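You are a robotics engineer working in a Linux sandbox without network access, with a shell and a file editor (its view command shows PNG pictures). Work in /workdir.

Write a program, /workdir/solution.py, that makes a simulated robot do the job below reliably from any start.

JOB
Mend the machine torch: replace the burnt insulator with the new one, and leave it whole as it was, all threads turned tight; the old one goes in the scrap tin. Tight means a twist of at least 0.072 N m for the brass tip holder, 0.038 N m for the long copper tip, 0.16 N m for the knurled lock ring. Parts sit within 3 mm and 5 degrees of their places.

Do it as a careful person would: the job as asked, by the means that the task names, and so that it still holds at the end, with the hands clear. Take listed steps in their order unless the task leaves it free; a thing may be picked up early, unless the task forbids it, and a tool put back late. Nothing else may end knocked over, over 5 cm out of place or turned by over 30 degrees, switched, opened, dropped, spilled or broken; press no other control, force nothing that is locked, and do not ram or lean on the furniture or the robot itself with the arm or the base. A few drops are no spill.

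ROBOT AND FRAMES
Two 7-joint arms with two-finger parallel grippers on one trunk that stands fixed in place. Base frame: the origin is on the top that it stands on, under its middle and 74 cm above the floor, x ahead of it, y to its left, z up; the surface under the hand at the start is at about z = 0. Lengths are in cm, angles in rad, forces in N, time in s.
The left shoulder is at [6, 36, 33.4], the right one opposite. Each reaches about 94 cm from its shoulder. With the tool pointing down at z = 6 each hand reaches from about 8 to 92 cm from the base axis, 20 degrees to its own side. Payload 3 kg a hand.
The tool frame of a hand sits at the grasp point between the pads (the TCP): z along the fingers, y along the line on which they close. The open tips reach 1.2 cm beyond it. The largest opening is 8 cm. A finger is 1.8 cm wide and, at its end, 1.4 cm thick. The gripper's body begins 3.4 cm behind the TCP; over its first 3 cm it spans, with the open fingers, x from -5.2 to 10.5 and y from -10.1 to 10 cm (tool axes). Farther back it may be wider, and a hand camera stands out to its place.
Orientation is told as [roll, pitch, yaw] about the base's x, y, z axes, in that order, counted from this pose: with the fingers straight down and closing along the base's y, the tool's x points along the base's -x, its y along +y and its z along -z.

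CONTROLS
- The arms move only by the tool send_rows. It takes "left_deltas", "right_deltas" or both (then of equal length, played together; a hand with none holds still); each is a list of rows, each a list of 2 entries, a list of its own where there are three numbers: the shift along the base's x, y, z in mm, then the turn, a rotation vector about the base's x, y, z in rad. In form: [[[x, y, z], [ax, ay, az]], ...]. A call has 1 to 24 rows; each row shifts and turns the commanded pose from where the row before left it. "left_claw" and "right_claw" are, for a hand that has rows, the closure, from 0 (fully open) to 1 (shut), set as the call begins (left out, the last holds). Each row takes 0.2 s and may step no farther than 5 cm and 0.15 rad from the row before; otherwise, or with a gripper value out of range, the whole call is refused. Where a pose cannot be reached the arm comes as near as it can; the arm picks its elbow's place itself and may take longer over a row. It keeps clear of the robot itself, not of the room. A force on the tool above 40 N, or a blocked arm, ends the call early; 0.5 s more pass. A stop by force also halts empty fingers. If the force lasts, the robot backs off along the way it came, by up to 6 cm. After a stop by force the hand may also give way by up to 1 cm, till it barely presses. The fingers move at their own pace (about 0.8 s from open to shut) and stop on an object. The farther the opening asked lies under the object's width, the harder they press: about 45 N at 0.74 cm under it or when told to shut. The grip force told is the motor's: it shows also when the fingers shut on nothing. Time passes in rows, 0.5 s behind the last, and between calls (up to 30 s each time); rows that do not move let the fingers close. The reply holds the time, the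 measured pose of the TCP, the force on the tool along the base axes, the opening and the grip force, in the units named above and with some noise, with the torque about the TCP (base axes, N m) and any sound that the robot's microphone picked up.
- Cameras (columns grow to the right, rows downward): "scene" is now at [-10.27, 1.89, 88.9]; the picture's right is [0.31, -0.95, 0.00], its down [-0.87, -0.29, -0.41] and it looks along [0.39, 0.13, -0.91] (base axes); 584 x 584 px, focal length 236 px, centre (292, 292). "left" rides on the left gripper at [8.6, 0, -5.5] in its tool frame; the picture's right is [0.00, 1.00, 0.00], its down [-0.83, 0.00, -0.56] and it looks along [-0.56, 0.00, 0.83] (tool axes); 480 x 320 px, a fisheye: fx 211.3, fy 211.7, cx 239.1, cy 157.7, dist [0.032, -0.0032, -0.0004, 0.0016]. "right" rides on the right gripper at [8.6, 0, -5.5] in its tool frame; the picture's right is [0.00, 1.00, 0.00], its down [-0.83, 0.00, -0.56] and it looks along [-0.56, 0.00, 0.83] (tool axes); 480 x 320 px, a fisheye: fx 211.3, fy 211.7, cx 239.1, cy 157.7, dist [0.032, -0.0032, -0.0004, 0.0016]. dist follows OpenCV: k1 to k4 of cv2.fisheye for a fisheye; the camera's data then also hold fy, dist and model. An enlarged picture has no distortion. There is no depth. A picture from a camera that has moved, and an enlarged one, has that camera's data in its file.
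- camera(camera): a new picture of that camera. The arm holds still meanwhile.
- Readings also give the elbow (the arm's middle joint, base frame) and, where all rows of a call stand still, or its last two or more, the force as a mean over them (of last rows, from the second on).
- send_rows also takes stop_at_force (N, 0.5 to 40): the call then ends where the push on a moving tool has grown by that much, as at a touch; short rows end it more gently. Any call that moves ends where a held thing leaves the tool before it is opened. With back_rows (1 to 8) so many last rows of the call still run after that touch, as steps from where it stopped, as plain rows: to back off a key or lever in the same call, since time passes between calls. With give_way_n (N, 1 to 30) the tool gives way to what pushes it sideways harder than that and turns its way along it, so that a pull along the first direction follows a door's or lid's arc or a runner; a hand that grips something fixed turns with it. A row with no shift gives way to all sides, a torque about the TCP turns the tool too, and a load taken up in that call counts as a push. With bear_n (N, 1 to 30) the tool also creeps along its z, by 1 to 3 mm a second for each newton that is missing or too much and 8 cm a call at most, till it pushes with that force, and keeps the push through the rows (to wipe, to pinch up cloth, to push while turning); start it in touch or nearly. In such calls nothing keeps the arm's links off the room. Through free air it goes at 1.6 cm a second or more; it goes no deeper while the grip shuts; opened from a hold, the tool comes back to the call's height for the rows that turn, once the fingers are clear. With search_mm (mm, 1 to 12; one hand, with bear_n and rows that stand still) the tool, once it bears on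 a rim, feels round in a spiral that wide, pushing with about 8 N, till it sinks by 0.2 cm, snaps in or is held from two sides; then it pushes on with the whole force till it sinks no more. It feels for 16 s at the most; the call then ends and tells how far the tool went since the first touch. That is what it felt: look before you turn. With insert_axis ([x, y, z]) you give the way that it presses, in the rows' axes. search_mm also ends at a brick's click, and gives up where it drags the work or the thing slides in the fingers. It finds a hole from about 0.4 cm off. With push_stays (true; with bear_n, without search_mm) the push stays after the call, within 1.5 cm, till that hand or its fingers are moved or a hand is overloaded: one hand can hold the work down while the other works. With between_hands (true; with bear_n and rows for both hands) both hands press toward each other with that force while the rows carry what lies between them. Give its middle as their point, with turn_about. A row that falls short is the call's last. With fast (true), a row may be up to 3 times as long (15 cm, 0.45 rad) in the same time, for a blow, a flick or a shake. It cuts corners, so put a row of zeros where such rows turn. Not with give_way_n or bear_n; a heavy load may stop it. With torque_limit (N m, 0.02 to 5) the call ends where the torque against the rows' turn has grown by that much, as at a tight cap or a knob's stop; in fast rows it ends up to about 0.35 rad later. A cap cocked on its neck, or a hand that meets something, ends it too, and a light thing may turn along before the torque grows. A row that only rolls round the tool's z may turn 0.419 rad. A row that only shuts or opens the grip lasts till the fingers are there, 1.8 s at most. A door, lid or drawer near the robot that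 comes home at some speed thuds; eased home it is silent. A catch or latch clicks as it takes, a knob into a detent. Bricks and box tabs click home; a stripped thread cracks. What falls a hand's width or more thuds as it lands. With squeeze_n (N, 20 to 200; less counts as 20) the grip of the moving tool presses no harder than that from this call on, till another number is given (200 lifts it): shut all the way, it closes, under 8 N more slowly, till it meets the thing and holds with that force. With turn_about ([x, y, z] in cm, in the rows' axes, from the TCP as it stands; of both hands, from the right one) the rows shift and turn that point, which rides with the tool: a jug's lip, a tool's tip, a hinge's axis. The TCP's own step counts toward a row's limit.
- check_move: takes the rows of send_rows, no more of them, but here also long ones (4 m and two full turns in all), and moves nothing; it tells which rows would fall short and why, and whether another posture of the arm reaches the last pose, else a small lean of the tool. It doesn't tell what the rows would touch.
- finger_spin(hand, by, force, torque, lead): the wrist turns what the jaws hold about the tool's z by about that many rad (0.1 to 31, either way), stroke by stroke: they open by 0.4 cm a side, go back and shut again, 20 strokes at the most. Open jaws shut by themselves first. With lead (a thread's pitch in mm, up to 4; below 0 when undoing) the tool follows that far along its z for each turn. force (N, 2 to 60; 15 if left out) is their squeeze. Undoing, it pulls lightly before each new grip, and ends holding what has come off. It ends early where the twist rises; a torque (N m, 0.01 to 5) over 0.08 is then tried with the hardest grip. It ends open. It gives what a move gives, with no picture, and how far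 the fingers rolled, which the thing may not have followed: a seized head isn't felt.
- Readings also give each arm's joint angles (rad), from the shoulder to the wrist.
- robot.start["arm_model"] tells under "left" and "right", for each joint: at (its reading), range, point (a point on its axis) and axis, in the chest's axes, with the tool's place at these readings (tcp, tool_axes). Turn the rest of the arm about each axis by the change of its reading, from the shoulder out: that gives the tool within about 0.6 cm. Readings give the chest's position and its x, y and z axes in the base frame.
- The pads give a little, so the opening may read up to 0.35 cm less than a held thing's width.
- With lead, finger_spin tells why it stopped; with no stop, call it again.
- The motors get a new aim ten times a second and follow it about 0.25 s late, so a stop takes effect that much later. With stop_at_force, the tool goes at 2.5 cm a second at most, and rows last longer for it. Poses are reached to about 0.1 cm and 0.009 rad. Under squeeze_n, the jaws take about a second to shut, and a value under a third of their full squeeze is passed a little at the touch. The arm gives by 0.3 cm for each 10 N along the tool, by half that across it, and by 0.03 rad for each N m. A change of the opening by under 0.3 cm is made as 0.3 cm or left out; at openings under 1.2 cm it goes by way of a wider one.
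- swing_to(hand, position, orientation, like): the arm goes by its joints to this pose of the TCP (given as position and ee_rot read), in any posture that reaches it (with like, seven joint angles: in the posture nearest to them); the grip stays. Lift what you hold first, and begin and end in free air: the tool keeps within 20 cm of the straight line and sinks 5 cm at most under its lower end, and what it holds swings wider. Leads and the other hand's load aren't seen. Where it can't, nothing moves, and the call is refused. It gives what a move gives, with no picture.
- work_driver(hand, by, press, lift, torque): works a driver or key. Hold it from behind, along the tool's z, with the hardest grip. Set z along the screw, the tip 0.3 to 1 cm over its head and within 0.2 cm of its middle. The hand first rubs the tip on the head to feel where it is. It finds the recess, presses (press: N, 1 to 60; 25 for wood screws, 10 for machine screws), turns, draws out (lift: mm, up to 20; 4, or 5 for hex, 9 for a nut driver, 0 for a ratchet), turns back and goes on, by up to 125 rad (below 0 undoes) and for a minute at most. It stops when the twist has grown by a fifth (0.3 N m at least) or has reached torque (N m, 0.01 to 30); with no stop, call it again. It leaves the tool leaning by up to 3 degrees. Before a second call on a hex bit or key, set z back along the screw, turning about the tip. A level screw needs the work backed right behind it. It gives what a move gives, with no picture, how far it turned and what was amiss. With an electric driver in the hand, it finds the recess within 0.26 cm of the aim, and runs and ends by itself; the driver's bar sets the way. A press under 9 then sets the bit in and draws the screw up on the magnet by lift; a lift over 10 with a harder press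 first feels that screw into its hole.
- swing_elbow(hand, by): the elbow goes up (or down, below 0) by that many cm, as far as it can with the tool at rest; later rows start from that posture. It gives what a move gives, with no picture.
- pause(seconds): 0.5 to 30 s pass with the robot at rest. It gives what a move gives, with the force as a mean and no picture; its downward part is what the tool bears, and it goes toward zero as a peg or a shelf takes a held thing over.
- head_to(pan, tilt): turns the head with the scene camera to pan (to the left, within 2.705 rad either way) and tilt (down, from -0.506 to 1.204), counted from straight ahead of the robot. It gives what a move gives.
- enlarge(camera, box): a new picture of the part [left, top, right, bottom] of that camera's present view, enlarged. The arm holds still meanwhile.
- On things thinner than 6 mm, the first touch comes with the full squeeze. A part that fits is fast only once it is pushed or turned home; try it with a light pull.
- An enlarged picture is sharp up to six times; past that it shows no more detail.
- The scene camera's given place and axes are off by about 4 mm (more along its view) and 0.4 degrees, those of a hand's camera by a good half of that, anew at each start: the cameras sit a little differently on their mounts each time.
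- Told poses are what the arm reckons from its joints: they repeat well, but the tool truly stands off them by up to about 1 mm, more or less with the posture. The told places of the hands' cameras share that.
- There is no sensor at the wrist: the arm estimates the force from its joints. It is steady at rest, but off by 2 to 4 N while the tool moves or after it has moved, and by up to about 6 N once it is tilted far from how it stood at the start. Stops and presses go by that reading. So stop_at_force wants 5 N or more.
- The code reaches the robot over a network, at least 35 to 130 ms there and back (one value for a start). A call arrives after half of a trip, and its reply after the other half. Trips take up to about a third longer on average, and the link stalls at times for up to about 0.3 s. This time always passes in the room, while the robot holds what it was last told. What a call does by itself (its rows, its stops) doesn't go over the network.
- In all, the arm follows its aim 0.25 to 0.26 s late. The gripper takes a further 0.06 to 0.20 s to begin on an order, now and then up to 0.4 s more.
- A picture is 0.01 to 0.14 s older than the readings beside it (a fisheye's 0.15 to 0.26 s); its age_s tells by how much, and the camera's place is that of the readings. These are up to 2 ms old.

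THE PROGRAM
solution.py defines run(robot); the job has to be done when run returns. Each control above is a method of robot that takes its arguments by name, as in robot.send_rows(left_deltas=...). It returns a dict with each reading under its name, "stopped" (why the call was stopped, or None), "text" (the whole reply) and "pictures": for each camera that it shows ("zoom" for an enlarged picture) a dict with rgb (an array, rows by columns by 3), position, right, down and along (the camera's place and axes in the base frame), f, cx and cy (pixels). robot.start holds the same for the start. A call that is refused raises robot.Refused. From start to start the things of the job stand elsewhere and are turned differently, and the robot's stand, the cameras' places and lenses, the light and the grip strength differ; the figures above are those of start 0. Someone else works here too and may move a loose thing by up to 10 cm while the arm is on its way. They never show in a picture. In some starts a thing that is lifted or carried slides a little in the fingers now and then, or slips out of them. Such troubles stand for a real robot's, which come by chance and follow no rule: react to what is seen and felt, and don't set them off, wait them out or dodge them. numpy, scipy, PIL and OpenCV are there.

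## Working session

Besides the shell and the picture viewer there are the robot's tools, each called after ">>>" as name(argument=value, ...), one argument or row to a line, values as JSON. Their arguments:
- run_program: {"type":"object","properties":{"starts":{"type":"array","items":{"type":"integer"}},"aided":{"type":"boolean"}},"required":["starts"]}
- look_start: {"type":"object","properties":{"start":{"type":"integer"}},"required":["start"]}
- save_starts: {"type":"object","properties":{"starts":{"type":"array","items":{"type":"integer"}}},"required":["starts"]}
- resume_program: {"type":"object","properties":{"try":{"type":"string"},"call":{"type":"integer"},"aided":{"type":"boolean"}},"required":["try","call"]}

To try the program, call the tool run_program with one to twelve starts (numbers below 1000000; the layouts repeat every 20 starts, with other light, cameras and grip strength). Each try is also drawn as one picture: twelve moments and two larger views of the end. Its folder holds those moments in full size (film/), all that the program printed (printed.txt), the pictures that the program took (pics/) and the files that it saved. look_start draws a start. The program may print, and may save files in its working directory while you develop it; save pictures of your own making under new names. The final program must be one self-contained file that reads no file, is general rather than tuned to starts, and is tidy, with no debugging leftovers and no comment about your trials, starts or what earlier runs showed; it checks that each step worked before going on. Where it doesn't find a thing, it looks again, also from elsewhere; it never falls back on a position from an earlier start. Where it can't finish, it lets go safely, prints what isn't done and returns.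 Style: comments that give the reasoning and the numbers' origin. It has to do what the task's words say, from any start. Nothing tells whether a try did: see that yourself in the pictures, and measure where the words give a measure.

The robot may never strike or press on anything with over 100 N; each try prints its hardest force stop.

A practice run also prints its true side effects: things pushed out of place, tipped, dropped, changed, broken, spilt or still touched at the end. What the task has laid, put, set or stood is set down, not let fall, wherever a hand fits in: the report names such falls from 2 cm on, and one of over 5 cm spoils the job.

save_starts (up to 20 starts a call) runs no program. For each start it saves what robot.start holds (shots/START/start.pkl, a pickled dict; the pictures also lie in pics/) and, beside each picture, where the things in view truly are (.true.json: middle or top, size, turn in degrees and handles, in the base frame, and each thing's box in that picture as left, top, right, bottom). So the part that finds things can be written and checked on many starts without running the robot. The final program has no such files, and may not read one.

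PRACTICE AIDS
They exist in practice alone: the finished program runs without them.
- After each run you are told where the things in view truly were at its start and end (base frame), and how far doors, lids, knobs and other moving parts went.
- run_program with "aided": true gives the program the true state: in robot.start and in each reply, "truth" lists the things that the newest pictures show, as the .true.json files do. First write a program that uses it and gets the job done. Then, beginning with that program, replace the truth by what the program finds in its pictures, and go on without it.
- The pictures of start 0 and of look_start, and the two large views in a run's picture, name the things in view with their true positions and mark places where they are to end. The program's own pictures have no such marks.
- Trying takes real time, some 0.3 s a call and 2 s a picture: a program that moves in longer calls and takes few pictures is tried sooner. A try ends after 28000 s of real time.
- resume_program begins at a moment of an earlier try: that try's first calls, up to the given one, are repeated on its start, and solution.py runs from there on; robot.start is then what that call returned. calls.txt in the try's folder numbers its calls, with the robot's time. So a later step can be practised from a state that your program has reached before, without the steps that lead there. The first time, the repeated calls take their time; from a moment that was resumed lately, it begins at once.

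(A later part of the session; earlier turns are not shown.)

```bash
cd /workdir && cat dev/p1_geometry.py
```

```text
"""Mend the machine torch: swap its burnt insulator for the new one and scrap the old.

From the neck up the torch is: insulator and gas diffuser (both loose on a stem), tip
holder (screwed on, the tip screwed into it), nozzle (loose) and lock ring (screwed on
over the nozzle's flange). The parts come off from the top, wait on the table and go
back in the reverse order. The tip stays in its holder and the ring on its nozzle.

One arm does all the work on the torch, so only that arm needs the torch's axis to a
fraction of a millimetre. The other carries what lies out of the first one's reach.

Lengths are in cm, angles in rad, forces in N, twists in N m. A hand's pose is the array
[x, y, z, yaw, pitch]. The sizes of things are measured from pictures and by touch.
"""
import contextlib
import itertools

import cv2
import numpy as np
from scipy.spatial.transform import Rotation

UP = np.array([0.0, 0.0, 1.0])
TURN = 2 * np.pi


class Setback(Exception):
    """A step has not worked; the text says why."""


class OutOfReach(Setback):
    """The arm cannot get there, but is free to go elsewhere."""


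# ---------------------------------------------------------------- geometry

def unit(v):
    return v / np.linalg.norm(v, axis=-1, keepdims=True)


def wrap(angle):
    return (angle + np.pi) % TURN - np.pi


def at(xy, z):
    return np.array([xy[0], xy[1], z], float)


def pose(xy, z, yaw, pitch=0.0):
    return np.array([xy[0], xy[1], z, yaw, pitch], float)


def raised(p, z):
    """The same pose at another height."""
    return pose(p, z, p[3], p[4])


def line(a, b, step=4.0, turn=0.14):
    """Poses from a (left out) to b, within a row's limits of 5 cm and 0.15 rad."""
    n = max(np.linalg.norm(b[:3] - a[:3]) / step, np.linalg.norm(b[3:] - a[3:]) / turn)
    return list(np.linspace(a, b, max(1, int(np.ceil(n))) + 1)[1:])


def gap(a, b):
    """How far apart two poses are; a radian moves the hand's ends by 10 cm."""
    return np.linalg.norm((a - b) * [1, 1, 1, 10, 10])


def tool_axes(yaw, pitch):
    """The tool's x, y, z as columns. A positive pitch lifts the camera's side."""
    return Rotation.from_euler("yz", [pitch, yaw]).as_matrix() * [-1, 1, -1]


def lattice(xs, ys, zs):
    return np.stack(np.meshgrid(xs, ys, zs), -1).reshape(-1, 3).astype(float)


def around(reach, step):
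    """The offsets from -reach to reach, zero among them."""
    n = round(reach / step)
    return np.arange(-n, n + 1) * step


def local(points, place):
    """Coordinates along and across a thing that stands at place = (x, y, yaw)."""
    d, c, s = points[..., :2] - place[:2], np.cos(place[2]), np.sin(place[2])
    return d @ [c, s], d @ [-s, c]


def placed(points, places):
    """A thing's own points in the base frame, for each of the places (x, y, yaw)."""
    x, y, yaw = places.T[..., None]
    c, s, (a, b, z) = np.cos(yaw), np.sin(yaw), points.T
    return np.stack(np.broadcast_arrays(x + c * a - s * b, y + s * a + c * b, z), -1)


# ---------------------------------------------------------------- the things

# Colour tests. They take log(red/green), log(blue/green) and log(green), each less the
# table's, which cancels a camera's cast and exposure. Each bound lies about halfway
# between the table (0, 0, 0) and the material, whose usual values are given.
def is_green(a, b, light):
    return (a < -0.25) & (b < 0.1)  # (-0.55, -0.25)


def is_copper(a, b, light):
    return (a > 0.25) & (b < -0.2)  # (0.5, -0.6)


def is_brass(a, b, light):
    return (a > 0.05) & (b < -0.3)  # (0.2, -0.8); copper passes too


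def is_red(a, b, light):
    return (a > 0.25) & (b > -0.1)  # (0.55, 0.2)


def is_blue(a, b, light):
    return (a < 0.05) & (b > 0.25)  # (-0.15, 0.5)


def is_white(a, b, light):
    return (a > -0.25) & (b > 0.08) & (light > -0.4)  # (-0.08, 0.16, 0.3)


def is_burnt(a, b, light):
    return (a > -0.02) & (a < 0.25) & (b < 0.2) & (light < -0.7)  # (0.1, 0.05, -1.2 and less)


SPARE = 1.4  # the open fingers pass a part by 0.7 on each side


class Part:
    """A round part of the torch.

    profile: (height, radius) from its foot up; bore: the radius of its hole;
    seat: the height of its foot when it is set on the torch; hold: the TCP's height over
    its foot; widths: the least and the most that the gripper reads when it holds the part;
    sag: how much lower than its foot's due place something of it may hang;
    shapes: the outlines that it may have on its side; bare: what those have in common;
    droop: the slope of its axis then; waist: how far from its foot the fingers then take it.
    """

    def __init__(self, name, profile, bore, seat, colour=None, hold=0.0, widths=(0, 0), sag=0.0):
        self.name, self.profile, self.bore, self.seat = name, np.array(profile, float), bore, seat
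        self.colour, self.hold, self.widths, self.sag = colour, hold, widths, sag
        self.height, self.radius = self.profile.max(0)
        self.hang = hold + sag
        self.opening = widths[1] + SPARE
        self.bare, self.shapes, self.droop, self.waist = self, [self], 0.0, self.height / 2

    def fills(self, points, axis):
        """Which of the points, counted from the foot, lie in the part's material."""
        along = points @ axis
        across = np.linalg.norm(points - along[..., None] * axis, axis=-1)
        wall = np.interp(along, *self.profile.T, left=0, right=0)
        return (across >= self.bore) & (across < wall - 0.03)


# The short parts are held with the finger tips (1.2 beyond the TCP) just over their foot.
OLD = Part("burnt insulator", [(0, 0.96), (1.0, 0.96)], 0.58, 7.0, is_burnt, 1.4, (1.6, 2.1), 0.5)
NEW = Part("new insulator", [(0, 0.96), (1.0, 0.96)], 0.58, 7.0, is_green, 1.4, (1.6, 2.1), 0.5)
DIFFUSER = Part("gas diffuser", [(0, 0.95), (1.6, 0.95)], 0.57, 8.0, is_white, 1.45, (1.6, 2.1), 1.0)
HOLDER = Part("tip holder", [(0, 0.85), (2.2, 0.85), (2.2, 0.47), (3.6, 0.47), (4.4, 0.29)],
              0, 10.15, is_brass, 1.5, (1.35, 1.95), 1.5)
# The nozzle has the loose lock ring round its foot. It is held on its straight wall with its
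# top 0.8 under the gripper's body; the ring sags by 0.9, and it can slide by 4 and still hang on.
NOZZLE = Part("nozzle", [(0, 1.87), (1.7, 1.87), (1.7, 1.28), (6.4, 1.28), (8.8, 1.03)],
              0.81, 5.4, is_copper, 5.9, (2.0, 2.85), 4.9)
# Two outlines that are only looked at: the ring alone, and ring and nozzle screwed down.
RING = Part("lock ring", [(0, 1.87), (1.7, 1.87)], 1.28, 4.55, widths=(3.4, 4.1))
TORCH = Part("torch", [(0, 1.85), (1.7, 1.85), (1.7, 1.28), (7.25, 1.28), (9.65, 1.03)], 0.81, 4.55)


def fallen_nozzle(slide):
    """The nozzle on its side, the ring so far along it. It rests on the ring and on its heavier end.
    The fingers keep 0.5 off the ring, and between it and the open end as long as there is room."""
    wall = NOZZLE.bare.profile
    low, high = ((h, np.interp(h, *wall.T)) for h in (slide, slide + RING.height))
    profile = [p for p in [*wall, low] if 0 <= p[0] <= slide] + [*RING.profile + [slide, 0]]
    shape = Part("nozzle", profile + [p for p in [high, *wall] if p[0] >= high[0]], NOZZLE.bore, 0)
    shape.droop = 0.12 if slide < 3.2 else -0.05
    shape.waist = max(shape.waist, slide + 3.1) if slide < 3.7 else min(shape.waist, slide - 1.4)
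    return shape


# Without the ring the nozzle shows its flange. In a fall the ring may slide anywhere along it.
NOZZLE.bare = Part("nozzle", [(0, 1.48), (0.3, 1.48), (0.3, 1.28), *NOZZLE.profile[3:]], NOZZLE.bore, 0)
NOZZLE.shapes = [fallen_nozzle(slide) for slide in np.arange(-0.85, 7, 0.25)]


class Thread:
    """A screwed part and the strokes that turn it.

    home: the height of its foot when it is tight; tight, loose: the height of the grip then
    and when it is just off; started: the turns made in putting it on;
    slant: the hand's pitch; rolls: the ends of a stroke, as yaws from the arm's heading.
    """

    def __init__(self, part, home, tight, loose, lead, started, slant, opening, rolls):
        self.part, self.home, self.tight, self.loose, self.lead = part, home, tight, loose, lead
        self.started, self.slant, self.opening, self.rolls = started, slant, opening, rolls
        self.turns = (loose - tight) / lead

    def grip(self, axis, yaw, z):
        """A slanted hand stays 0.3 back, which keeps its body 0.5 clear of the nozzle."""
        back = 0.3 * tool_axes(yaw, self.slant)[:, 2] * (self.slant > 0)
        return np.r_[at(axis, z) - back, yaw, self.slant]

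    def sweep(self, axis, yaws, z, rise=0.0):
        """Poses round the axis from the first yaw (left out) to the second."""
        n = max(1, int(np.ceil(abs(yaws[1] - yaws[0]) / 0.145)))
        return [self.grip(axis, *p) for p in np.linspace([yaws[0], z], [yaws[1], z + rise], n + 1)[1:]]


# The fingers are too short to reach the ring from above, past the nozzle. Slanted by 50 degrees
# the hand has the nozzle's top between its body and its camera, and can sweep a third of a turn.
RING_THREAD = Thread(RING, 4.55, 5.4, 6.3, 0.15, 0.0, np.radians(50), 4.9, (0.4, 2.5))
HOLDER_THREAD = Thread(HOLDER, 9.6, 11.1, 11.65, 0.125, 0.67, 0.0, 2.9, (-1.25, 2.94))

NECK_TOP, STEM_TOP = 7.1, 10.5  # how high the lock ring may sit, and the end of the stud on the bare stem
TIP_GRIP = 13.25  # here the pads are on the tip alone, 0.25 over the holder
PLATE, BLOCK, TIN = (4.5, 6.0, 1.0), (2.4, 2.4, 2.7), (6.0, 5.0, 3.0)  # half sides and top
BOLTS = lattice([-3.2, 3.2], [-4.7, 4.7], [1.4])  # the tops of those in the plate
TIN_FLOOR = 0.4
LEAFLET_HALF, LEAFLET_TOP, LEAFLET_DEPTH, LEAFLET_LEAN = 21.0, 26.5, 19.3, 0.53


def shell(low, high, gap=1.0):
    """Points on the faces of a box."""
    points = lattice(*[np.linspace(a, b, int(np.ceil((b - a) / gap)) + 1) for a, b in zip(low, high)])
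    return points[(np.isclose(points, low) | np.isclose(points, high)).any(1)]


# The hand in tool axes: the gripper's body in two steps, the box on its back, the camera
# and the wrist.
HAND = np.vstack([shell([-1.9, -10.3, -6], [1.9, 10.3, -3.6]), shell([-2.8, -10.5, -11], [2.8, 10.5, -6], 2),
                  shell([-5.3, -2, -8.6], [-3, 2, -4.8]), shell([7.5, -1.3, -8.6], [11, 1.3, -5.3]),
                  shell([-4.5, -4.5, -27], [4.5, 4.5, -11], 2.5)])


WRIST = 21.0  # behind the TCP


def wrist_at(p):
    return p[:3] - WRIST * tool_axes(*p[3:])[:, 2]


def finger_points(opening):
    w = opening / 2
    finger = np.vstack([shell([-0.9, w, -0.8], [0.9, w + 1.4, 1.2], 0.7),
                        shell([-1.1, w + 0.8, -3.6], [1.1, w + 2.6, -1.6])])
    return np.vstack([finger, finger * [1, -1, 1]])


def hand_depth(pitch):
    """How high the TCP has to be for the hand to clear the table by 0.15 at that pitch."""
    return 0.15 - (np.vstack([HAND, finger_points(0)]) @ tool_axes(0, pitch)[2]).min()


# Obstacles are functions that give, for points, a lower bound of the distance from them.
def post(xy, radius, top):
    xy = np.array(xy[:2], float)
    return lambda p: np.maximum(np.linalg.norm(p[..., :2] - xy, axis=-1) - radius, p[..., 2] - top)


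def rod(part, foot, axis):
    def distance(p):
        along = (p - foot) @ axis
        across = np.linalg.norm(p - foot - along[..., None] * axis, axis=-1)
        return np.max([across - part.radius, -along, along - part.height], 0)
    return distance


def slab(place, size, hollow=False):
    def distance(p):
        a, b = local(p, place)
        out = np.maximum(np.abs(a) - size[0], np.abs(b) - size[1])
        return np.maximum(np.abs(out + 0.3) - 0.3 if hollow else out, p[..., 2] - size[2])
    return distance


def easel(place):
    """The leaflet, by the middle of its foot line; it leans back towards its own +y."""
    def distance(p):
        a, b = local(p, place)
        face = (LEAFLET_LEAN * p[..., 2] - b) / np.hypot(1, LEAFLET_LEAN)
        return np.max([np.abs(a) - LEAFLET_HALF, face, p[..., 2] - LEAFLET_TOP, b - LEAFLET_DEPTH], 0)
    return distance
```

```bash
cd /workdir && cat dev/p2_vision.py; cat dev/build.sh
```

```text
# ---------------------------------------------------------------- seeing

FINGER_ROW = 205  # the fingers and the gripper's body fill a hand camera's picture from here down
EDGE = 0.03  # a slope of the log picture that is well over the grain's and the wood's
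SEEN = 0.28  # an outline scores 0.45 and more on its part, 0.16 at the most on bare wood
FOUND, SURE = 0.32, 0.6  # with the colour: 0.45 to 0.85 on the part, less if it leans, up to 0.3 elsewhere
LOCATED = 0.45  # a border scores 0.6 and more on its thing


class View:
    """A picture with its camera's data. wood is the table's colour for that camera."""

    def __init__(self, picture, eye_error, wood):
        self.rgb, self.wood = picture["rgb"], wood
        self.eye = np.array(picture["position"]) + eye_error
        self.axes = unit(np.array([picture[k] for k in ("right", "down", "along")], float))
        self.focal = np.array([picture["f"], picture.get("fy") or picture["f"]])
        self.middle = np.array([picture["cx"], picture["cy"]])
        self.lens = picture["dist"] if picture.get("model") == "fisheye" else None

    def project(self, points):
        d = (points - self.eye) @ self.axes.T
        r = np.maximum(np.hypot(d[..., 0], d[..., 1]), 1e-9)
        angle = np.minimum(np.arctan2(r, d[..., 2]), 1.5)
        if self.lens is None:
            radius = np.tan(angle)
        else:
            radius = angle * (1 + np.polyval([*self.lens[::-1], 0], angle * angle))
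        return self.middle + self.focal * d[..., :2] * (radius / r)[..., None]

    def shows(self, points):
        """Which points fall in the part of a fisheye picture that the hand leaves free."""
        uv = self.project(points)
        return (np.linalg.norm(uv - self.middle, axis=-1) < 225) & (uv[..., 1] > 2) & (uv[..., 1] < FINGER_ROW)

    def sample(self, image, points):
        """The image's values where the points fall; zero outside it."""
        uv, image = self.project(points).astype(np.float32).reshape(1, -1, 2), image.astype(np.float32)
        found = [cv2.remap(image, uv[:, k:k + 30000], None, cv2.INTER_LINEAR)  # it takes under 2 ** 15
                 for k in range(0, uv.shape[1], 30000)]
        return np.hstack(found).reshape(points.shape[:-1] + image.shape[2:])

    def logs(self, blur):
        """In logarithms an edge is as strong in the shade as in the light."""
        return np.log(cv2.GaussianBlur(self.rgb.astype(np.float32), (0, 0), blur) + 8)

    def colours(self):
        red, green, blue = self.logs(0.8).transpose(2, 0, 1)
        return np.dstack([red - green, blue - green, green]) - self.wood

    def mask(self, colour):
        return colour(*self.colours().transpose(2, 0, 1))

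    def edges(self, point, step):
        """Cosine and sine of twice the gradient's direction, fading out where it is weak.

        They are blurred so that a search round the point, in such steps, misses no edge.
        """
        blur = max(1.0, 0.6 * step * self.focal[0] / np.linalg.norm(point - self.eye))
        logs = self.logs(blur)
        gx, gy = (cv2.Sobel(logs, cv2.CV_32F, *order) * blur / 8 for order in ((1, 0), (0, 1)))
        xx, yy, xy = (gx * gx).mean(2), (gy * gy).mean(2), (gx * gy).mean(2)
        return np.dstack([xx - yy, 2 * xy]) / (xx + yy + EDGE ** 2)[..., None]


def border(size, grow, z):
    """Points round a rectangle of the given half sides, grown by so much."""
    steps = np.linspace(-1, 1, 7)
    points = lattice(steps, steps, [0])
    return points[np.abs(points).max(1) == 1] * (np.array(size) + grow) + z * UP


def leaflet_border(grow):
    """Points along the foot and up the lower half of both sides of the leaflet's face."""
    foot = [(a, 0, 0) for a in np.linspace(-20, 20, 21)]
    sides = [(s * (LEAFLET_HALF + grow), LEAFLET_LEAN * z, z) for s in (-1, 1) for z in range(2, 12)]
    return np.vstack([np.array(foot) + [0, -grow, 0], sides])


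def locate(views, colour, inside, outside, places):
    """Find a large thing by its colour: the place (x, y, yaw) at which most of the points
    just inside its border show the colour and fewest of those just outside do.

    Starts from the best of the given places and returns the place and a score up to 1.
    """
    masks = [cv2.GaussianBlur(v.mask(colour).astype(np.float32), (0, 0), 1.5) for v in views]

    def share(points):
        shown = [v.shows(points) for v in views]
        hits = sum(s * v.sample(m, points) for v, m, s in zip(views, masks, shown))
        return (hits / np.maximum(sum(shown), 1)).mean(-1)

    for reach in (3.0, 1.0, 0.3, 0.0):
        scores = np.concatenate([share(placed(inside, p)) - share(placed(outside, p))
                                 for p in np.array_split(places, len(places) // 2000 + 1)])
        best = places[scores.argmax()]
        places = best + reach * lattice(around(1, 0.25), around(1, 0.25), around(0.12, 0.03))
    return best, scores.max()


def outline(part, foot, axis, eye):
    """The part's edges that the eye sees, as points from its foot and their tangents."""
    to_eye = eye - foot
    across = to_eye - (to_eye @ axis) * axis
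    u = unit(across)
    v = np.cross(axis, u)
    flat = np.diff(part.profile[:, 0]) == 0
    square = np.r_[True, flat] | np.r_[flat, True]
    rims = list(part.profile[square])
    if part.bore:
        rims.append((part.height * (to_eye @ axis > part.height / 2), part.bore))
    points, tangents = [], []
    for h, r in rims:
        a = np.linspace(0, TURN, int(14 + 22 * r), endpoint=False)[:, None]
        points.append(h * axis + r * (np.cos(a) * u + np.sin(a) * v))
        tangents.append(np.cos(a) * v - np.sin(a) * u)
    for (h0, r0), (h1, r1) in zip(part.profile[:-1], part.profile[1:]):
        if h1 == h0:
            continue
        # A cone's wall turns away from the eye where the cosine of the angle from u is:
        cosine = (r0 + (r1 - r0) * (to_eye @ axis - h0) / (h1 - h0)) / np.linalg.norm(across)
        for side in (-1, 1) if abs(cosine) < 1 else ():
            w = cosine * u + side * np.sqrt(1 - cosine ** 2) * v
            a, b = h0 * axis + r0 * w, h1 * axis + r1 * w
            points.append(a + np.linspace(0.1, 0.9, int(2 + 4 * (h1 - h0)))[:, None] * (b - a))
            tangents.append(np.tile(unit(b - a), (len(points[-1]), 1)))
    points, tangents = np.vstack(points), np.vstack(tangents)
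    rays = points[:, None] + unit(to_eye - points)[:, None] * np.arange(0.1, 9, 0.1)[:, None]
    seen = ~part.fills(rays, axis).any(1)
    return points[seen], tangents[seen]


def silhouette(part, foot, axis, eye):
    """Some 40 points, from the part's foot, that the eye sees it on, and as many just beside it."""
    middle = axis * part.height / 2
    sight, u, v = np.linalg.svd([eye - foot - middle])[2]
    steps = around(np.hypot(part.height / 2, part.radius) + 0.6, 0.2)[:, None]
    plane = middle + steps[:, None] * u + steps * v
    covered = part.fills(plane[:, :, None] + steps * sight, axis).any(-1)
    near, far = (cv2.dilate(covered.astype(np.uint8), np.ones((n, n))) for n in (3, 5))
    return [points[::len(points) // 40 + 1] for points in (plane[covered], plane[far > near])]


def match(view, edges, part, feet, axis, mask=None):
    """For each foot, how well the picture's edges run along the part's outline (up to 1).

    Where the part might be anywhere, a mask of its colour is given, and more is asked, as
    corners and shadows fit two sides of an outline: the worst side counts as much as the whole,
    and the colour has to fill half of the silhouette more than of the ground beside it.
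    """
    foot = feet.mean(0)
    points, tangents = outline(part, foot, axis, view.eye)
    pixels = view.project(foot + points)
    du, dv = (view.project(foot + points + 0.01 * tangents) - pixels).T
    angle = np.arctan2(dv, du)
    found = view.sample(edges, feet[:, None] + points)
    fits = -found[..., 0] * np.cos(2 * angle) - found[..., 1] * np.sin(2 * angle)
    if mask is None:
        return fits.mean(1)
    outward = np.sign(((pixels - pixels.mean(0)) * np.c_[-dv, du]).sum(1))
    sides = np.maximum(outward * np.cos(angle - np.arange(8)[:, None] * TURN / 8), 0.01) ** 4
    worst = np.maximum((fits @ sides.T / sides.sum(1)).min(1), 0)
    on, beside = (view.sample(mask, feet[:, None] + p).mean(1) for p in silhouette(part, foot, axis, view.eye))
    return (fits.mean(1) + worst) / 2 * np.clip((on - beside) / 0.5, 0, 1)


def fit_upright(view, part, foot, reach, mask=None, depth=False):
    """Score, foot and axis of the upright part within reach of a guess, sought coarse to fine.

    With depth the height is sought too; only the long torch tells that in one picture.
    """
    for reach, step in ((reach, 0.12 if depth else 0.08), (0.25, 0.04), (0.06, 0.015)):
        feet = foot + lattice(around(reach, step), around(reach, step), around(min(reach, 1) * depth, step))
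        scores = match(view, view.edges(foot, step), part, feet, UP, mask)
        foot = feet[scores.argmax()]
    return scores.max(), foot, UP


def fit_fallen(view, part, ground, reach, mask, heading):
    """Score, foot, axis and shape of the part, if it lies on its side within reach of a point
    of the ground and points within a sixth of a turn of that heading."""
    shape, middle = part.bare, ground
    # Two stages find the bare outline; then its shape, its heading and its shape again are refined.
    stages = [(reach, reach / 12, around(1.05, 0.15), None), (0.4, 0.1, around(0.15, 0.05), None),
              (1.4, 0.14, 0, part.shapes), (0.3, 0.06, around(0.15, 0.025), None), (0.2, 0.04, 0, part.shapes)]
    for reach, step, turns, shapes in stages:
        edges, fits = view.edges(middle, step), []
        for shape, h in itertools.product(shapes or [shape], np.ravel(heading + turns)):
            axis = unit(np.array([np.cos(h), np.sin(h), -shape.droop]))
            z = ground[2] + np.max((shape.profile - [shape.height / 2, 0]) @ [shape.droop, 1])
            middles = at(middle, z) + lattice(around(reach, step), around(reach, step), [0])
            scores = match(view, edges, shape, middles - axis * shape.height / 2, axis, mask)
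            fits.append((scores.max(), middles[scores.argmax()], h, axis, shape))
        score, middle, heading, axis, shape = max(fits, key=lambda fit: fit[0])
    return score, middle - axis * shape.height / 2, axis, shape


def fit_anyhow(view, part, ground, reach):
    """The best fit by outline and colour, upright or fallen: score, foot, axis and shape.
    Only a fine fit tells one end from the other, so opposite headings are sought apart."""
    mask = view.mask(part.colour)
    fits = [(*fit_upright(view, part, ground, reach, mask), part)]
    if fits[0][0] < SURE:
        fits += [fit_fallen(view, part, ground, reach, mask, heading) for heading in np.arange(3) * TURN / 3]
    return max(fits, key=lambda fit: fit[0])


def level(view, part, axis):
    """The height of the part's foot on the torch's axis, and its score."""
    feet = at(axis, part.seat) + lattice(around(0.06, 0.06), around(0.06, 0.06), np.arange(-1, 3, 0.03))
    scores = match(view, view.edges(feet[0], 0.05), part, feet, UP)
    return feet[scores.argmax(), 2], scores.max()


def spots(view, part, points, things):
    """The points, best first, where a patch of the part's colour stands out from its ground
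    and none of the known things is in the line of sight."""
    mask = view.mask(part.colour).astype(np.float32)
    scale = view.focal[0] / view.eye[2]  # pixels to the cm, which is about a part's radius
    patch, ground = (cv2.GaussianBlur(mask, (0, 0), size * scale) for size in (0.5, 1.6))
    scores = view.sample(patch - ground, points)
    points = points[np.argsort(-scores)[:np.sum(scores > 0.08)]]
    rays = np.linspace(points, view.eye, 80)
    points = points[np.min([distance(rays) for distance in things], (0, 1)) > 0.3]
    while len(points):
        yield points[0]
        points = points[np.linalg.norm(points - points[0], axis=1) > 3]
#!/bin/bash
cd /workdir; python - "$1" <<'P'
import sys
parts=[open(f'dev/{n}.py').read().strip('\n') for n in ('p1_geometry','p2_vision','p3_arm','p4_job')]
s='\n\n\n'.join(parts)+'\n'
if sys.argv[1]=='dev': s+=open('dev/trailer.py').read()
open('solution.py','w').write(s); compile(s,'solution.py','exec')
P
```

```bash
cd /workdir && ls runs/045_start44 | head; cat runs/045_start44/printed.txt | tail -5; wc -l runs/045_start44/log.txt; cat dev/tr.py; grep -n "SETBACK\|Setback\|no free way" runs/045_start44/log.txt | head -40
```

```text
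calls.txt
film
film.png
log.txt
pics
printed.txt
solution.py
v009.pkl
v013.pkl
v017.pkl
Stopped, as the right arm has no free way to [ 54. -42.  38.]. Not done: fit the tip holder, tighten the tip holder, tighten the tip, fit the nozzle, tighten the lock ring, clear the hands.
963 runs/045_start44/log.txt
import re,sys
# tr.py RUN KEYS [from] [n]: story of a run from the first slip on
L=open(f'/workdir/runs/{sys.argv[1]}/log.txt').read().split('\n')
keys=sys.argv[2]; a=int(sys.argv[3]) if len(sys.argv)>3 else 0; N=int(sys.argv[4]) if len(sys.argv)>4 else 50
on=a>0;n=0;last=None;pend=None
for i,l in enumerate(L):
    if i<a: continue
    if l.startswith('# SLIP') or 'left the tool' in l: on=True
    if not on: continue
    m=re.findall(rf'(?:{keys})\[[^]]*\] y-?\d+ t\d+',l)
    o=None
    if l.startswith(('# SLIP','# !! ','# >> pick','# >> set_down','# >> search','# >> move')): o=l[:120]
    elif l.startswith('# fit_anyhow') and float(re.search(r'-> \(([-\d.]+)',l)[1])>.45: o='# fit '+l.split('->')[1]
    elif m and not l.startswith('#'): pend=l.split()[0]+' '+' '.join(m)
    if o and (not o.startswith('# !!') or o.split()[3:]!=last):
        if pend: print('   ',pend); pend=None
        last=o.split()[3:]; print(i,o); n+=1
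    if n>N: break
386:# !! put_on Setback the gas diffuser has slipped out of the fingers
607:# !! put_on Setback the tip holder has slipped out of the fingers
663:# !! move Setback the tip holder has slipped out of the fingers
664:# !! put_on Setback the tip holder has slipped out of the fingers
939:# !! search OutOfReach the right arm has no free way to [ 54. -42.  38.]
940:# !! recover OutOfReach the right arm has no free way to [ 54. -42.  38.]
942:# !! recover OutOfReach the right arm has no free way to [ 54. -42.  38.]
944:# !! recover OutOfReach the right arm has no free way to [ 54. -42.  38.]
946:# !! recover OutOfReach the right arm has no free way to [ 54. -42.  38.]
948:# !! recover OutOfReach the right arm has no free way to [ 54. -42.  38.]
951:# !! recover OutOfReach the right arm has no free way to [ 54. -42.  38.]
953:# !! recover OutOfReach the right arm has no free way to [ 54. -42.  38.]
955:# !! recover OutOfReach the right arm has no free way to [ 54. -42.  38.]
957:# !! recover OutOfReach the right arm has no free way to [ 54. -42.  38.]
959:# !! recover OutOfReach the right arm has no free way to [ 54. -42.  38.]
961:# !! recover OutOfReach the right arm has no free way to [ 54. -42.  38.]
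963:# !! recover OutOfReach the right arm has no free way to [ 54. -42.  38.]
```

```bash
cd /workdir && sed -n 900,963p runs/045_start44/log.txt | cut -c1-260; tail -30 runs/045_start44/calls.txt | cut -c1-200
```

```text
605 enlarg r camera=right box=[195, 133, 282, 220]  
# level tip [32.01,8.09] -> (9.66,0.13)
606 check_ r  every row is in reach 
607 send_r r t938.8 p[32.01,8.04,17.53] e[0.005,0.009,2.035] F[1.8,0.4,-1.0] T[-0.11,0.05,0.01] w3.45 g0.0 E[12,-25,64] Q[1.0,0.1,0.0,2.3,-0.0,0.7,-1.0]  hardest press of base, trunk or arm so far: 66 N|stops so far: 1 
608 enlarg r camera=right box=[189, 126, 290, 226]  
# level tip [32.01,8.09] -> (9.48,0.14)
# sits tip 10.15 -> False
# >> search tip
609 check_ r  every row is in reach 
610 check_ r  every row is in reach 
611 send_r r t942.9 p[23.97,3.97,35.92] e[0.007,0.0,-0.002] F[0.9,1.7,-0.7] T[-0.24,-0.03,0.06] w3.45 g0.0 E[3,-38,66] Q[1.0,-0.4,0.1,2.4,0.1,1.1,1.1]  hardest press of base, trunk or arm so far: 66 N|stops so far: 1 
612 camera r camera=right  
613 enlarg r camera=right box=[304, 49, 391, 135]  
614 enlarg r camera=right box=[216, 71, 303, 159]  
615 enlarg r camera=right box=[232, 12, 312, 92]  
# fit_upright tip [19.2,10.0,0.0] 2.67 A -> (0.07,[20.12,10.87,0.0],[0.0,0.0,1.0])
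# fit_anyhow tip [19.2,10.0,0.0] 2.67 -> (0.54,[20.79,11.0,0.85],[-1.0,-0.02,-0.0],tip)
616 check_ r  every row is in reach 
617 check_ r  every row is in reach 
618 send_r r t946.2 p[24.01,16.99,36.01] e[0.005,0.0,0.0] F[0.9,-0.7,-1.2] T[0.13,-0.04,0.04] w3.45 g0.0 E[9,-28,65] Q[1.0,0.0,0.2,2.0,-0.0,1.1,1.2]  hardest press of base, trunk or arm so far: 66 N|stops so far: 1 
619 camera r camera=right  
620 enlarg r camera=right box=[246, 45, 335, 134]  
621 enlarg r camera=right box=[147, 72, 233, 158]  
622 enlarg r camera=right box=[163, 14, 243, 94]  
# fit_upright tip [19.6,11.2,0.0] 2.67 A -> (0.11,[20.26,11.26,0.0],[0.0,0.0,1.0])
# fit_anyhow tip [19.6,11.2,0.0] 2.67 -> (0.55,[20.87,11.06,0.85],[-1.0,-0.0,-0.0],tip)
623 check_ r  every row is in reach 
624 check_ r  every row is in reach 
625 send_r r t953.9 p[23.98,5.9,35.94] e[0.005,0.007,-2.96] F[0.8,2.6,-0.4] T[-0.27,-0.02,-0.01] w3.45 g0.1 E[5,-37,66] Q[1.2,-0.3,0.0,2.3,-0.0,1.1,-2.1]  hardest press of base, trunk or arm so far: 66 N|stops so far: 1 
626 send_r r t955.0 p[23.97,4.96,35.92] e[0.007,0.007,-2.686] F[2.4,2.1,-2.0] T[-0.19,0.22,0.03] w3.45 g0.1 E[5,-38,66] Q[1.2,-0.3,-0.0,2.3,-0.0,1.1,-2.4]  hardest press of base, trunk or arm so far: 66 N|stops so far: 1 
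627 camera r camera=right  
628 enlarg r camera=right box=[86, 0, 193, 106]  
629 enlarg r camera=right box=[180, 0, 305, 125]  
630 enlarg r camera=right box=[152, 57, 232, 137]  
# fit_upright tip [16.8,11.2,0.0] 2.67 A -> (0.20,[19.35,10.98,0.0],[0.0,0.0,1.0])
# fit_anyhow tip [16.8,11.2,0.0] 2.67 -> (0.55,[20.39,11.08,0.85],[-1.0,-0.0,-0.0],tip)
631 enlarg r camera=right box=[161, 45, 241, 125]  
# fit_upright tip [20.0,10.4,0.0] 2.67 A -> (0.20,[19.35,11.0,0.0],[0.0,0.0,1.0])
# fit_anyhow tip [20.0,10.4,0.0] 2.67 -> (0.58,[20.36,11.07,0.85],[-1.0,-0.0,-0.0],tip)
# !! search OutOfReach the right arm has no free way to [ 54. -42.  38.]
# !! recover OutOfReach the right arm has no free way to [ 54. -42.  38.]
# >> recover tip
# !! recover OutOfReach the right arm has no free way to [ 54. -42.  38.]
# >> recover tip
# !! recover OutOfReach the right arm has no free way to [ 54. -42.  38.]
# >> recover tip
# !! recover OutOfReach the right arm has no free way to [ 54. -42.  38.]
# >> recover tip
# !! recover OutOfReach the right arm has no free way to [ 54. -42.  38.]
# >> insist <lambda> None
# >> recover None
# !! recover OutOfReach the right arm has no free way to [ 54. -42.  38.]
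# >> recover None
# !! recover OutOfReach the right arm has no free way to [ 54. -42.  38.]
# >> recover None
# !! recover OutOfReach the right arm has no free way to [ 54. -42.  38.]
# >> recover None
# !! recover OutOfReach the right arm has no free way to [ 54. -42.  38.]
# >> recover None
# !! recover OutOfReach the right arm has no free way to [ 54. -42.  38.]
# >> recover None
# !! recover OutOfReach the right arm has no free way to [ 54. -42.  38.]
# >> recover None
# !! recover OutOfReach the right arm has no free way to [ 54. -42.  38.]
602 932.3 s enlarge
603 932.4 s check_move
604 934.8 s send_rows
605 934.8 s enlarge
606 935.0 s check_move
607 938.8 s send_rows
608 938.8 s enlarge
609 939.0 s check_move
610 939.1 s check_move
611 942.9 s send_rows
612 943.0 s camera
613 943.0 s enlarge
614 943.1 s enlarge
615 943.1 s enlarge
616 944.5 s check_move
617 944.6 s check_move
618 946.2 s send_rows
619 946.3 s camera
620 946.3 s enlarge
621 946.4 s enlarge
622 946.5 s enlarge
623 948.3 s check_move
624 948.5 s check_move
625 953.9 s send_rows
626 955.0 s send_rows
627 955.1 s camera
628 955.1 s enlarge
629 955.2 s enlarge
630 955.3 s enlarge
631 956.9 s enlarge
```

```bash
cd /workdir && cat dev/hooks.py | head -80; cat dev/trailer.py
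```

```text
import pickle, time, numpy as np, functools
def install(G, robot):
    Job, Arm = G['Job'], G['Arm']
    def short(v):
        if isinstance(v,(G['Part'],)): return v.name.split()[0]+('' if v.colour or v.seat else f'@{v.waist:.1f}')
        if isinstance(v,G['Thread']): return v.part.name
        if isinstance(v,Arm): return v.side[0]
        if isinstance(v,G['View']): return 'V'
        if isinstance(v,np.ndarray): return str(v.round(2).tolist()).replace(' ','') if v.size<7 else 'A'
        if isinstance(v,(list,tuple)): return '('+','.join(short(x) for x in v)+')' if len(v)<5 else 'L'+short(v[0])
        if isinstance(v,(float,np.floating)): return f'{v:.2f}'
        if callable(v): return v.__name__
        return str(v)
    def trace(owner,name,get,put,pre=False,skip=1):
        f=get(owner,name)
        @functools.wraps(f)
        def g(*a,**k):
            if pre: robot.note('>>',name,*[short(x) for x in a[skip:]])
            try: r=f(*a,**k)
            except Exception as e:
                robot.note('!!',name,type(e).__name__,e); raise
            if not pre: robot.note(name,*[short(x) for x in a[skip:]],'->',short(r))
            return r
        put(owner,name,g)
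    for n in 'survey calibrate feel_axis search pick lift_off set_down park move insist recover scrap put_on undo tighten tighten_tip engage'.split():
        if hasattr(Job,n): trace(Job,n,getattr,setattr,True)
    for n in 'grips sits comes_free stroke_ends'.split(): trace(Job,n,getattr,setattr)
    trace(Arm,'untwist',getattr,setattr,True); trace(Arm,'feel_to',getattr,setattr)
    for n in ('fit_upright','fit_anyhow','level','locate'): trace(G,n,dict.get,dict.__setitem__)
    trace(Arm,'lift_elbow',getattr,setattr,True)
    ow=Arm.off_wall
    def o(self,poses,*a):
        r=ow(self,poses,*a)
        if not r: robot.note('WALL',short(self.aim),short(poses[-1]),round(min(e[1] for e in self.elbows(poses)),1),round(self.least_y,1))
        return r
    Arm.off_wall=o
    play=Arm.play
    def pl(self,poses,*a,**k):
        E=np.array(list(self.elbows(poses))); r=play(self,poses,*a,**k)
        if r and len(poses):
            err=np.linalg.norm(E[-1]-self.reply[self.side+'_elbow'])
            if err>1.5 or E[:,1].min()<self.least_y+3: robot.note('ELBOW',self.side[0],'err',round(err,1),'margin',round(E[:,1].min()-self.least_y,1),len(poses))
        return r
    Arm.play=pl
    view=Arm.view
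    def v(self,picture):
        pickle.dump((picture,self.pos,self.axes,self.width,dict(robot.truth),self.eye_error,self.wood),open(f'v{robot.n:03d}.pkl','wb'))
        return view(self,picture)
    Arm.view=v
    fa=Job.feel_axis
    def f(self,part):
        t=self.torch.copy(); fa(self,part); robot.note('AXIS',t.round(2),self.torch.round(2),[a.eye_error.round(2) for a in self.arms])
    Job.feel_axis=f
    try:
        import tweak; tweak.install(G,robot)
    except ImportError: pass


# ======== DEV ONLY
import sys, pickle, time; sys.path.insert(0, '/workdir/dev')
from wrap import Proxy
import hooks
_run = run
def run(robot):
    robot = Proxy(robot)
    hooks.install(globals(), robot)
    try: _run(robot)
    except Exception as e:
        import traceback; open('crash.txt','w').write(traceback.format_exc()); print('CRASH',repr(e)[:100])
```

```bash
cd /workdir && grep -n "reach\b" runs/045_start44/log.txt | grep -v "every row is in reach" | grep -v "check_" | cut -c1-330 | head -20; echo; grep -n "p\[5[34]\.[0-9]*,-4[12]" runs/045_start44/log.txt | cut -c1-200
```

```text
7:4 swing_ r t2.6 p[48.29,-4.75,36.08] e[0.0,-0.002,0.002] F[0.2,-0.2,0.2] T[0.04,-0.02,-0.02] w8.0 g0.0 E[12,-34,66] Q[1.2,-0.1,-0.6,2.1,-0.1,1.1,0.7] by=20 right hand out of reach, approached as far as the arm can: row 1 
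10:6 swing_ r t3.5 p[48.29,-4.75,36.08] e[0.0,-0.002,0.002] F[0.3,-0.2,0.2] T[0.03,-0.01,-0.01] w8.0 g0.0 E[12,-34,66] Q[1.2,-0.1,-0.6,2.1,-0.1,1.1,0.7] by=20 right hand out of reach, approached as far as the arm can: row 1 
53:34 swing_ l t23.6 p[24.0,-3.98,36.01] e[0.0,0.0,0.0] F[0.5,-0.2,0.3] T[0.18,0.36,0.12] w8.0 g0.1 E[2,38,66] Q[0.9,-0.4,0.3,2.4,0.1,1.1,1.1] by=20 left hand out of reach, approached as far as the arm can: row 1 
89:58 swing_ r t68.2 p[32.02,8.12,17.56] e[-0.002,-0.003,1.821] F[0.6,0.0,-0.1] T[0.02,0.05,0.03] w4.23 g0.0 E[15,-27,64] Q[0.4,0.2,0.6,2.4,-0.1,0.7,-0.7] by=20 right hand out of reach, approached as far as the arm can: row 1 
201:149 swing_ r t298.5 p[32.02,8.1,17.5] e[-0.005,0.002,1.826] F[0.2,1.6,-1.1] T[-0.25,-0.01,0.05] w3.33 g0.1 E[15,-27,64] Q[0.5,0.2,0.6,2.4,-0.2,0.7,-0.7] by=20 right hand out of reach, approached as far as the arm can: row 1 
253:194 swing_ r t421.7 p[31.95,8.08,15.05] e[0.003,0.003,-2.307] F[-0.8,-0.6,-1.2] T[-0.01,-0.1,-0.02] w1.57 g27.1 E[18,-27,62] Q[0.3,0.3,0.7,2.4,-0.3,0.6,-2.7] by=20 right hand out of reach, approached as far as the arm can: row 1 
258:196 swing_ r t422.9 p[31.96,8.07,15.03] e[0.003,0.001,-2.307] F[-0.6,-0.6,-1.2] T[-0.02,-0.09,-0.02] w1.57 g27.3 E[18,-27,62] Q[0.3,0.3,0.7,2.4,-0.3,0.6,-2.7] by=20 right hand out of reach, approached as far as the arm can: row 1 
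269:203 swing_ r t436.3 p[21.04,-0.95,6.7] e[0.0,-0.003,0.246] F[0.5,-0.3,-2.6] T[-0.01,0.02,-0.02] w2.99 g0.1 E[16,-26,63] Q[0.5,0.2,0.6,2.7,-0.5,0.2,1.3] by=20 right hand out of reach, approached as far as the arm can: row 1 
279:209 swing_ r t449.1 p[32.02,8.08,14.47] e[-0.003,0.001,1.04] F[1.3,1.5,1.3] T[-0.2,0.1,0.02] w1.86 g20.6 E[17,-26,62] Q[0.5,0.2,0.6,2.4,-0.2,0.6,0.2] by=20 right hand out of reach, approached as far as the arm can: row 1 
284:211 swing_ r t450.1 p[32.02,8.07,14.44] e[-0.004,0.002,1.042] F[1.2,1.4,1.3] T[-0.19,0.09,0.03] w1.86 g20.1 E[17,-26,62] Q[0.5,0.2,0.6,2.4,-0.2,0.6,0.2] by=20 right hand out of reach, approached as far as the arm can: row 1 
304:223 swing_ r t470.6 p[32.01,8.03,13.89] e[0.0,-0.002,1.039] F[1.0,0.7,-1.8] T[-0.14,0.04,-0.12] w1.83 g19.8 E[17,-26,62] Q[0.5,0.3,0.6,2.4,-0.2,0.6,0.2] by=20 right hand out of reach, approached as far as the arm can: row 1 
308:225 swing_ r t471.6 p[32.01,8.03,13.9] e[0.0,-0.002,1.039] F[1.1,0.6,-1.8] T[-0.13,0.05,-0.12] w1.83 g19.7 E[17,-26,62] Q[0.5,0.3,0.6,2.4,-0.2,0.6,0.2] by=20 right hand out of reach, approached as far as the arm can: row 1 
346:250 swing_ r t504.9 p[16.46,4.78,4.38] e[0.0,0.003,-2.08] F[-0.1,0.7,1.1] T[-0.08,-0.08,0.01] w1.83 g21.2 E[18,-21,60] Q[0.7,0.4,0.5,2.6,-0.7,0.3,-2.4] by=20 right hand out of reach, approached as far as the arm can: row 1 
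380:273 swing_ r t539.2 p[18.96,12.04,4.48] e[-0.003,-0.004,2.221] F[2.5,0.4,-0.4] T[-0.07,0.2,0.03] w1.91 g19.7 E[17,-18,58] Q[0.9,0.5,0.4,2.4,-0.5,0.4,-0.6] by=20 right hand out of reach, approached as far as the arm can: row 1 dif[19.0,12.0,3.8] y-111 t0
428:302 swing_ r t574.0 p[24.04,4.0,35.98] e[0.002,0.005,0.0] F[-0.9,0.3,-0.1] T[-0.01,-0.09,0.03] w1.39 g0.0 E[1,-37,66] Q[0.8,-0.4,0.3,2.4,0.1,1.1,1.0] by=20 right hand out of reach, approached as far as the arm can: row 1 
456:318 swing_ r t591.3 p[21.0,14.99,13.54] e[-0.005,-0.527,0.848] F[1.2,1.9,-0.6] T[-0.18,-0.16,0.09] w1.86 g19.5 E[18,-24,61] Q[0.5,0.3,0.7,2.4,-1.6,0.4,1.8] by=20 right hand out of reach, approached as far as the arm can: row 1 dif[20.8,14.7,12.8] y-42 t90
466:323 swing_ r t593.3 p[21.04,15.0,13.54] e[-0.003,-0.527,0.848] F[1.1,1.8,1.0] T[-0.28,-0.07,0.08] w1.86 g19.4 E[14,-22,62] Q[0.9,0.3,0.3,2.4,-1.6,0.2,1.8] by=20 right hand out of reach, approached as far as the arm can: row 1 
487:336 swing_ r t610.3 p[23.95,4.0,36.0] e[0.004,0.005,-0.001] F[0.0,0.8,-1.6] T[-0.09,-0.15,-0.08] w3.22 g0.0 E[-1,-36,65] Q[0.6,-0.4,0.5,2.4,0.2,1.1,1.0] by=20 right hand out of reach, approached as far as the arm can: row 1 
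493:339 swing_ r t613.2 p[23.96,4.01,36.0] e[-0.004,0.007,-0.002] F[0.5,0.1,-0.6] T[-0.01,-0.14,0.01] w3.51 g0.1 E[2,-38,66] Q[0.9,-0.4,0.2,2.4,0.1,1.1,1.1] by=20 right hand out of reach, approached as far as the arm can: row 1 
540:366 swing_ r t644.6 p[39.98,-24.05,3.89] e[-0.003,-0.586,1.388] F[3.6,1.8,1.9] T[-0.39,0.18,0.36] w3.22 g0.1 E[20,-28,62] Q[0.7,0.3,-0.4,2.7,1.8,0.6,-2.8] by=20 right hand out of reach, approached as far as the arm can: row 1 

46:29 send_r r t18.1 p[54.0,-42.0,38.01] e[-0.002,0.001,0.002] F[0.6,-1.5,0.5] T[0.12,0.03,0.03] w8.0 g0.0 E[7,-40,66] Q[0.4,-0.3,-0.5,2.2,-0.1,1.2,-0.0]   
391:281 send_r r t551.7 p[54.01,-42.02,38.02] e[0.005,0.002,0.004] F[-0.7,0.8,0.4] T[-0.19,-0.17,-0.03] w1.39 g0.1 E[7,-38,66] Q[0.1,-0.2,-0.2,2.2,-0.0,1.2,-0.1]   
614:416 send_r r t713.7 p[54.05,-42.02,37.96] e[0.005,0.002,0.0] F[2.0,2.9,-0.1] T[-0.24,0.18,0.09] w1.39 g0.0 E[7,-37,66] Q[-0.0,-0.2,-0.1,2.2,-0.0,1.2,-0.1]   
674:453 send_r r t766.0 p[53.96,-41.99,38.01] e[-0.002,0.0,0.007] F[0.1,2.7,-1.3] T[-0.22,0.03,0.01] w1.39 g0.1 E[7,-39,66] Q[0.4,-0.3,-0.4,2.2,-0.1,1.2,-0.0]   
723:488 send_r r t803.1 p[54.0,-41.99,38.02] e[0.005,-0.005,0.006] F[0.5,1.7,-1.6] T[-0.21,-0.02,0.12] w1.39 g0.1 E[7,-37,66] Q[-0.0,-0.2,-0.1,2.2,-0.0,1.2,-0.1]   
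766:516 send_r r t829.7 p[53.98,-41.97,38.01] e[0.005,-0.005,0.007] F[1.0,1.3,-1.1] T[-0.18,-0.01,0.05] w3.39 g0.0 E[7,-37,66] Q[-0.0,-0.2,-0.1,2.2,-0.0,1.2,-0.1]   
824:558 send_r r t887.7 p[53.95,-42.03,37.99] e[0.0,0.0,-0.002] F[1.4,1.8,1.3] T[-0.22,0.07,0.09] w3.16 g0.1 E[6,-41,66] Q[0.5,-0.3,-0.6,2.2,-0.2,1.2,0.0]   
870:589 swing_ r t918.9 p[53.94,-42.02,37.99] e[-0.002,0.0,-0.002] F[1.4,1.2,1.4] T[-0.15,0.1,0.04] w3.16 g0.1 E[7,-41,66] Q[0.5,-0.3,-0.6,2.2,-0.2,1.2,0.0] by=20 right hand out of reach, approached a
874:591 send_r r t920.6 p[53.94,-42.02,37.98] e[-0.002,0.0,-0.002] F[1.3,1.4,1.4] T[-0.16,0.09,0.04] w3.45 g0.0 E[7,-41,66] Q[0.5,-0.3,-0.6,2.2,-0.2,1.2,0.0]   
877:592 swing_ r t921.5 p[53.94,-42.02,37.98] e[-0.002,0.0,-0.002] F[1.4,1.2,1.4] T[-0.14,0.09,0.04] w3.45 g0.1 E[7,-41,66] Q[0.5,-0.3,-0.6,2.2,-0.2,1.2,0.0] by=20 right hand out of reach, approached 
879:594 send_r r t924.0 p[54.02,-42.19,37.96] e[-0.012,0.002,-0.007] F[3.0,1.7,1.5] T[-0.11,0.28,0.08] w3.45 g0.1 E[7,-47,64] Q[1.0,-0.4,-1.0,2.2,-0.4,1.2,0.2]  the right forearm leant on something, u
880:595 send_r r t924.8 p[53.94,-42.06,37.96] e[-0.005,0.0,-0.005] F[3.3,1.2,1.5] T[-0.08,0.22,0.1] w3.45 g0.0 E[6,-47,64] Q[1.0,-0.4,-1.0,2.2,-0.4,1.2,0.2]  hardest press of base, trunk or arm so far
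887:596 swing_ r t926.1 p[53.96,-42.05,38.0] e[-0.003,-0.002,0.002] F[2.2,0.9,-0.4] T[-0.17,0.11,0.01] w3.45 g0.0 E[6,-41,66] Q[0.6,-0.3,-0.6,2.2,-0.2,1.2,0.0] by=20 right hand out of reach, approache
889:598 send_r r t927.2 p[53.97,-41.96,38.01] e[-0.003,-0.002,0.002] F[2.4,0.9,-0.4] T[-0.11,0.1,0.03] w3.45 g0.1 E[6,-41,66] Q[0.6,-0.3,-0.6,2.2,-0.2,1.2,0.0]  hardest press of base, trunk or arm so 
892:599 swing_ r t928.1 p[53.97,-41.96,38.01] e[-0.003,-0.002,0.002] F[2.4,0.9,-0.5] T[-0.1,0.09,0.04] w3.45 g0.2 E[6,-41,66] Q[0.6,-0.3,-0.6,2.2,-0.2,1.2,0.0] by=20 right hand out of reach, approache
```

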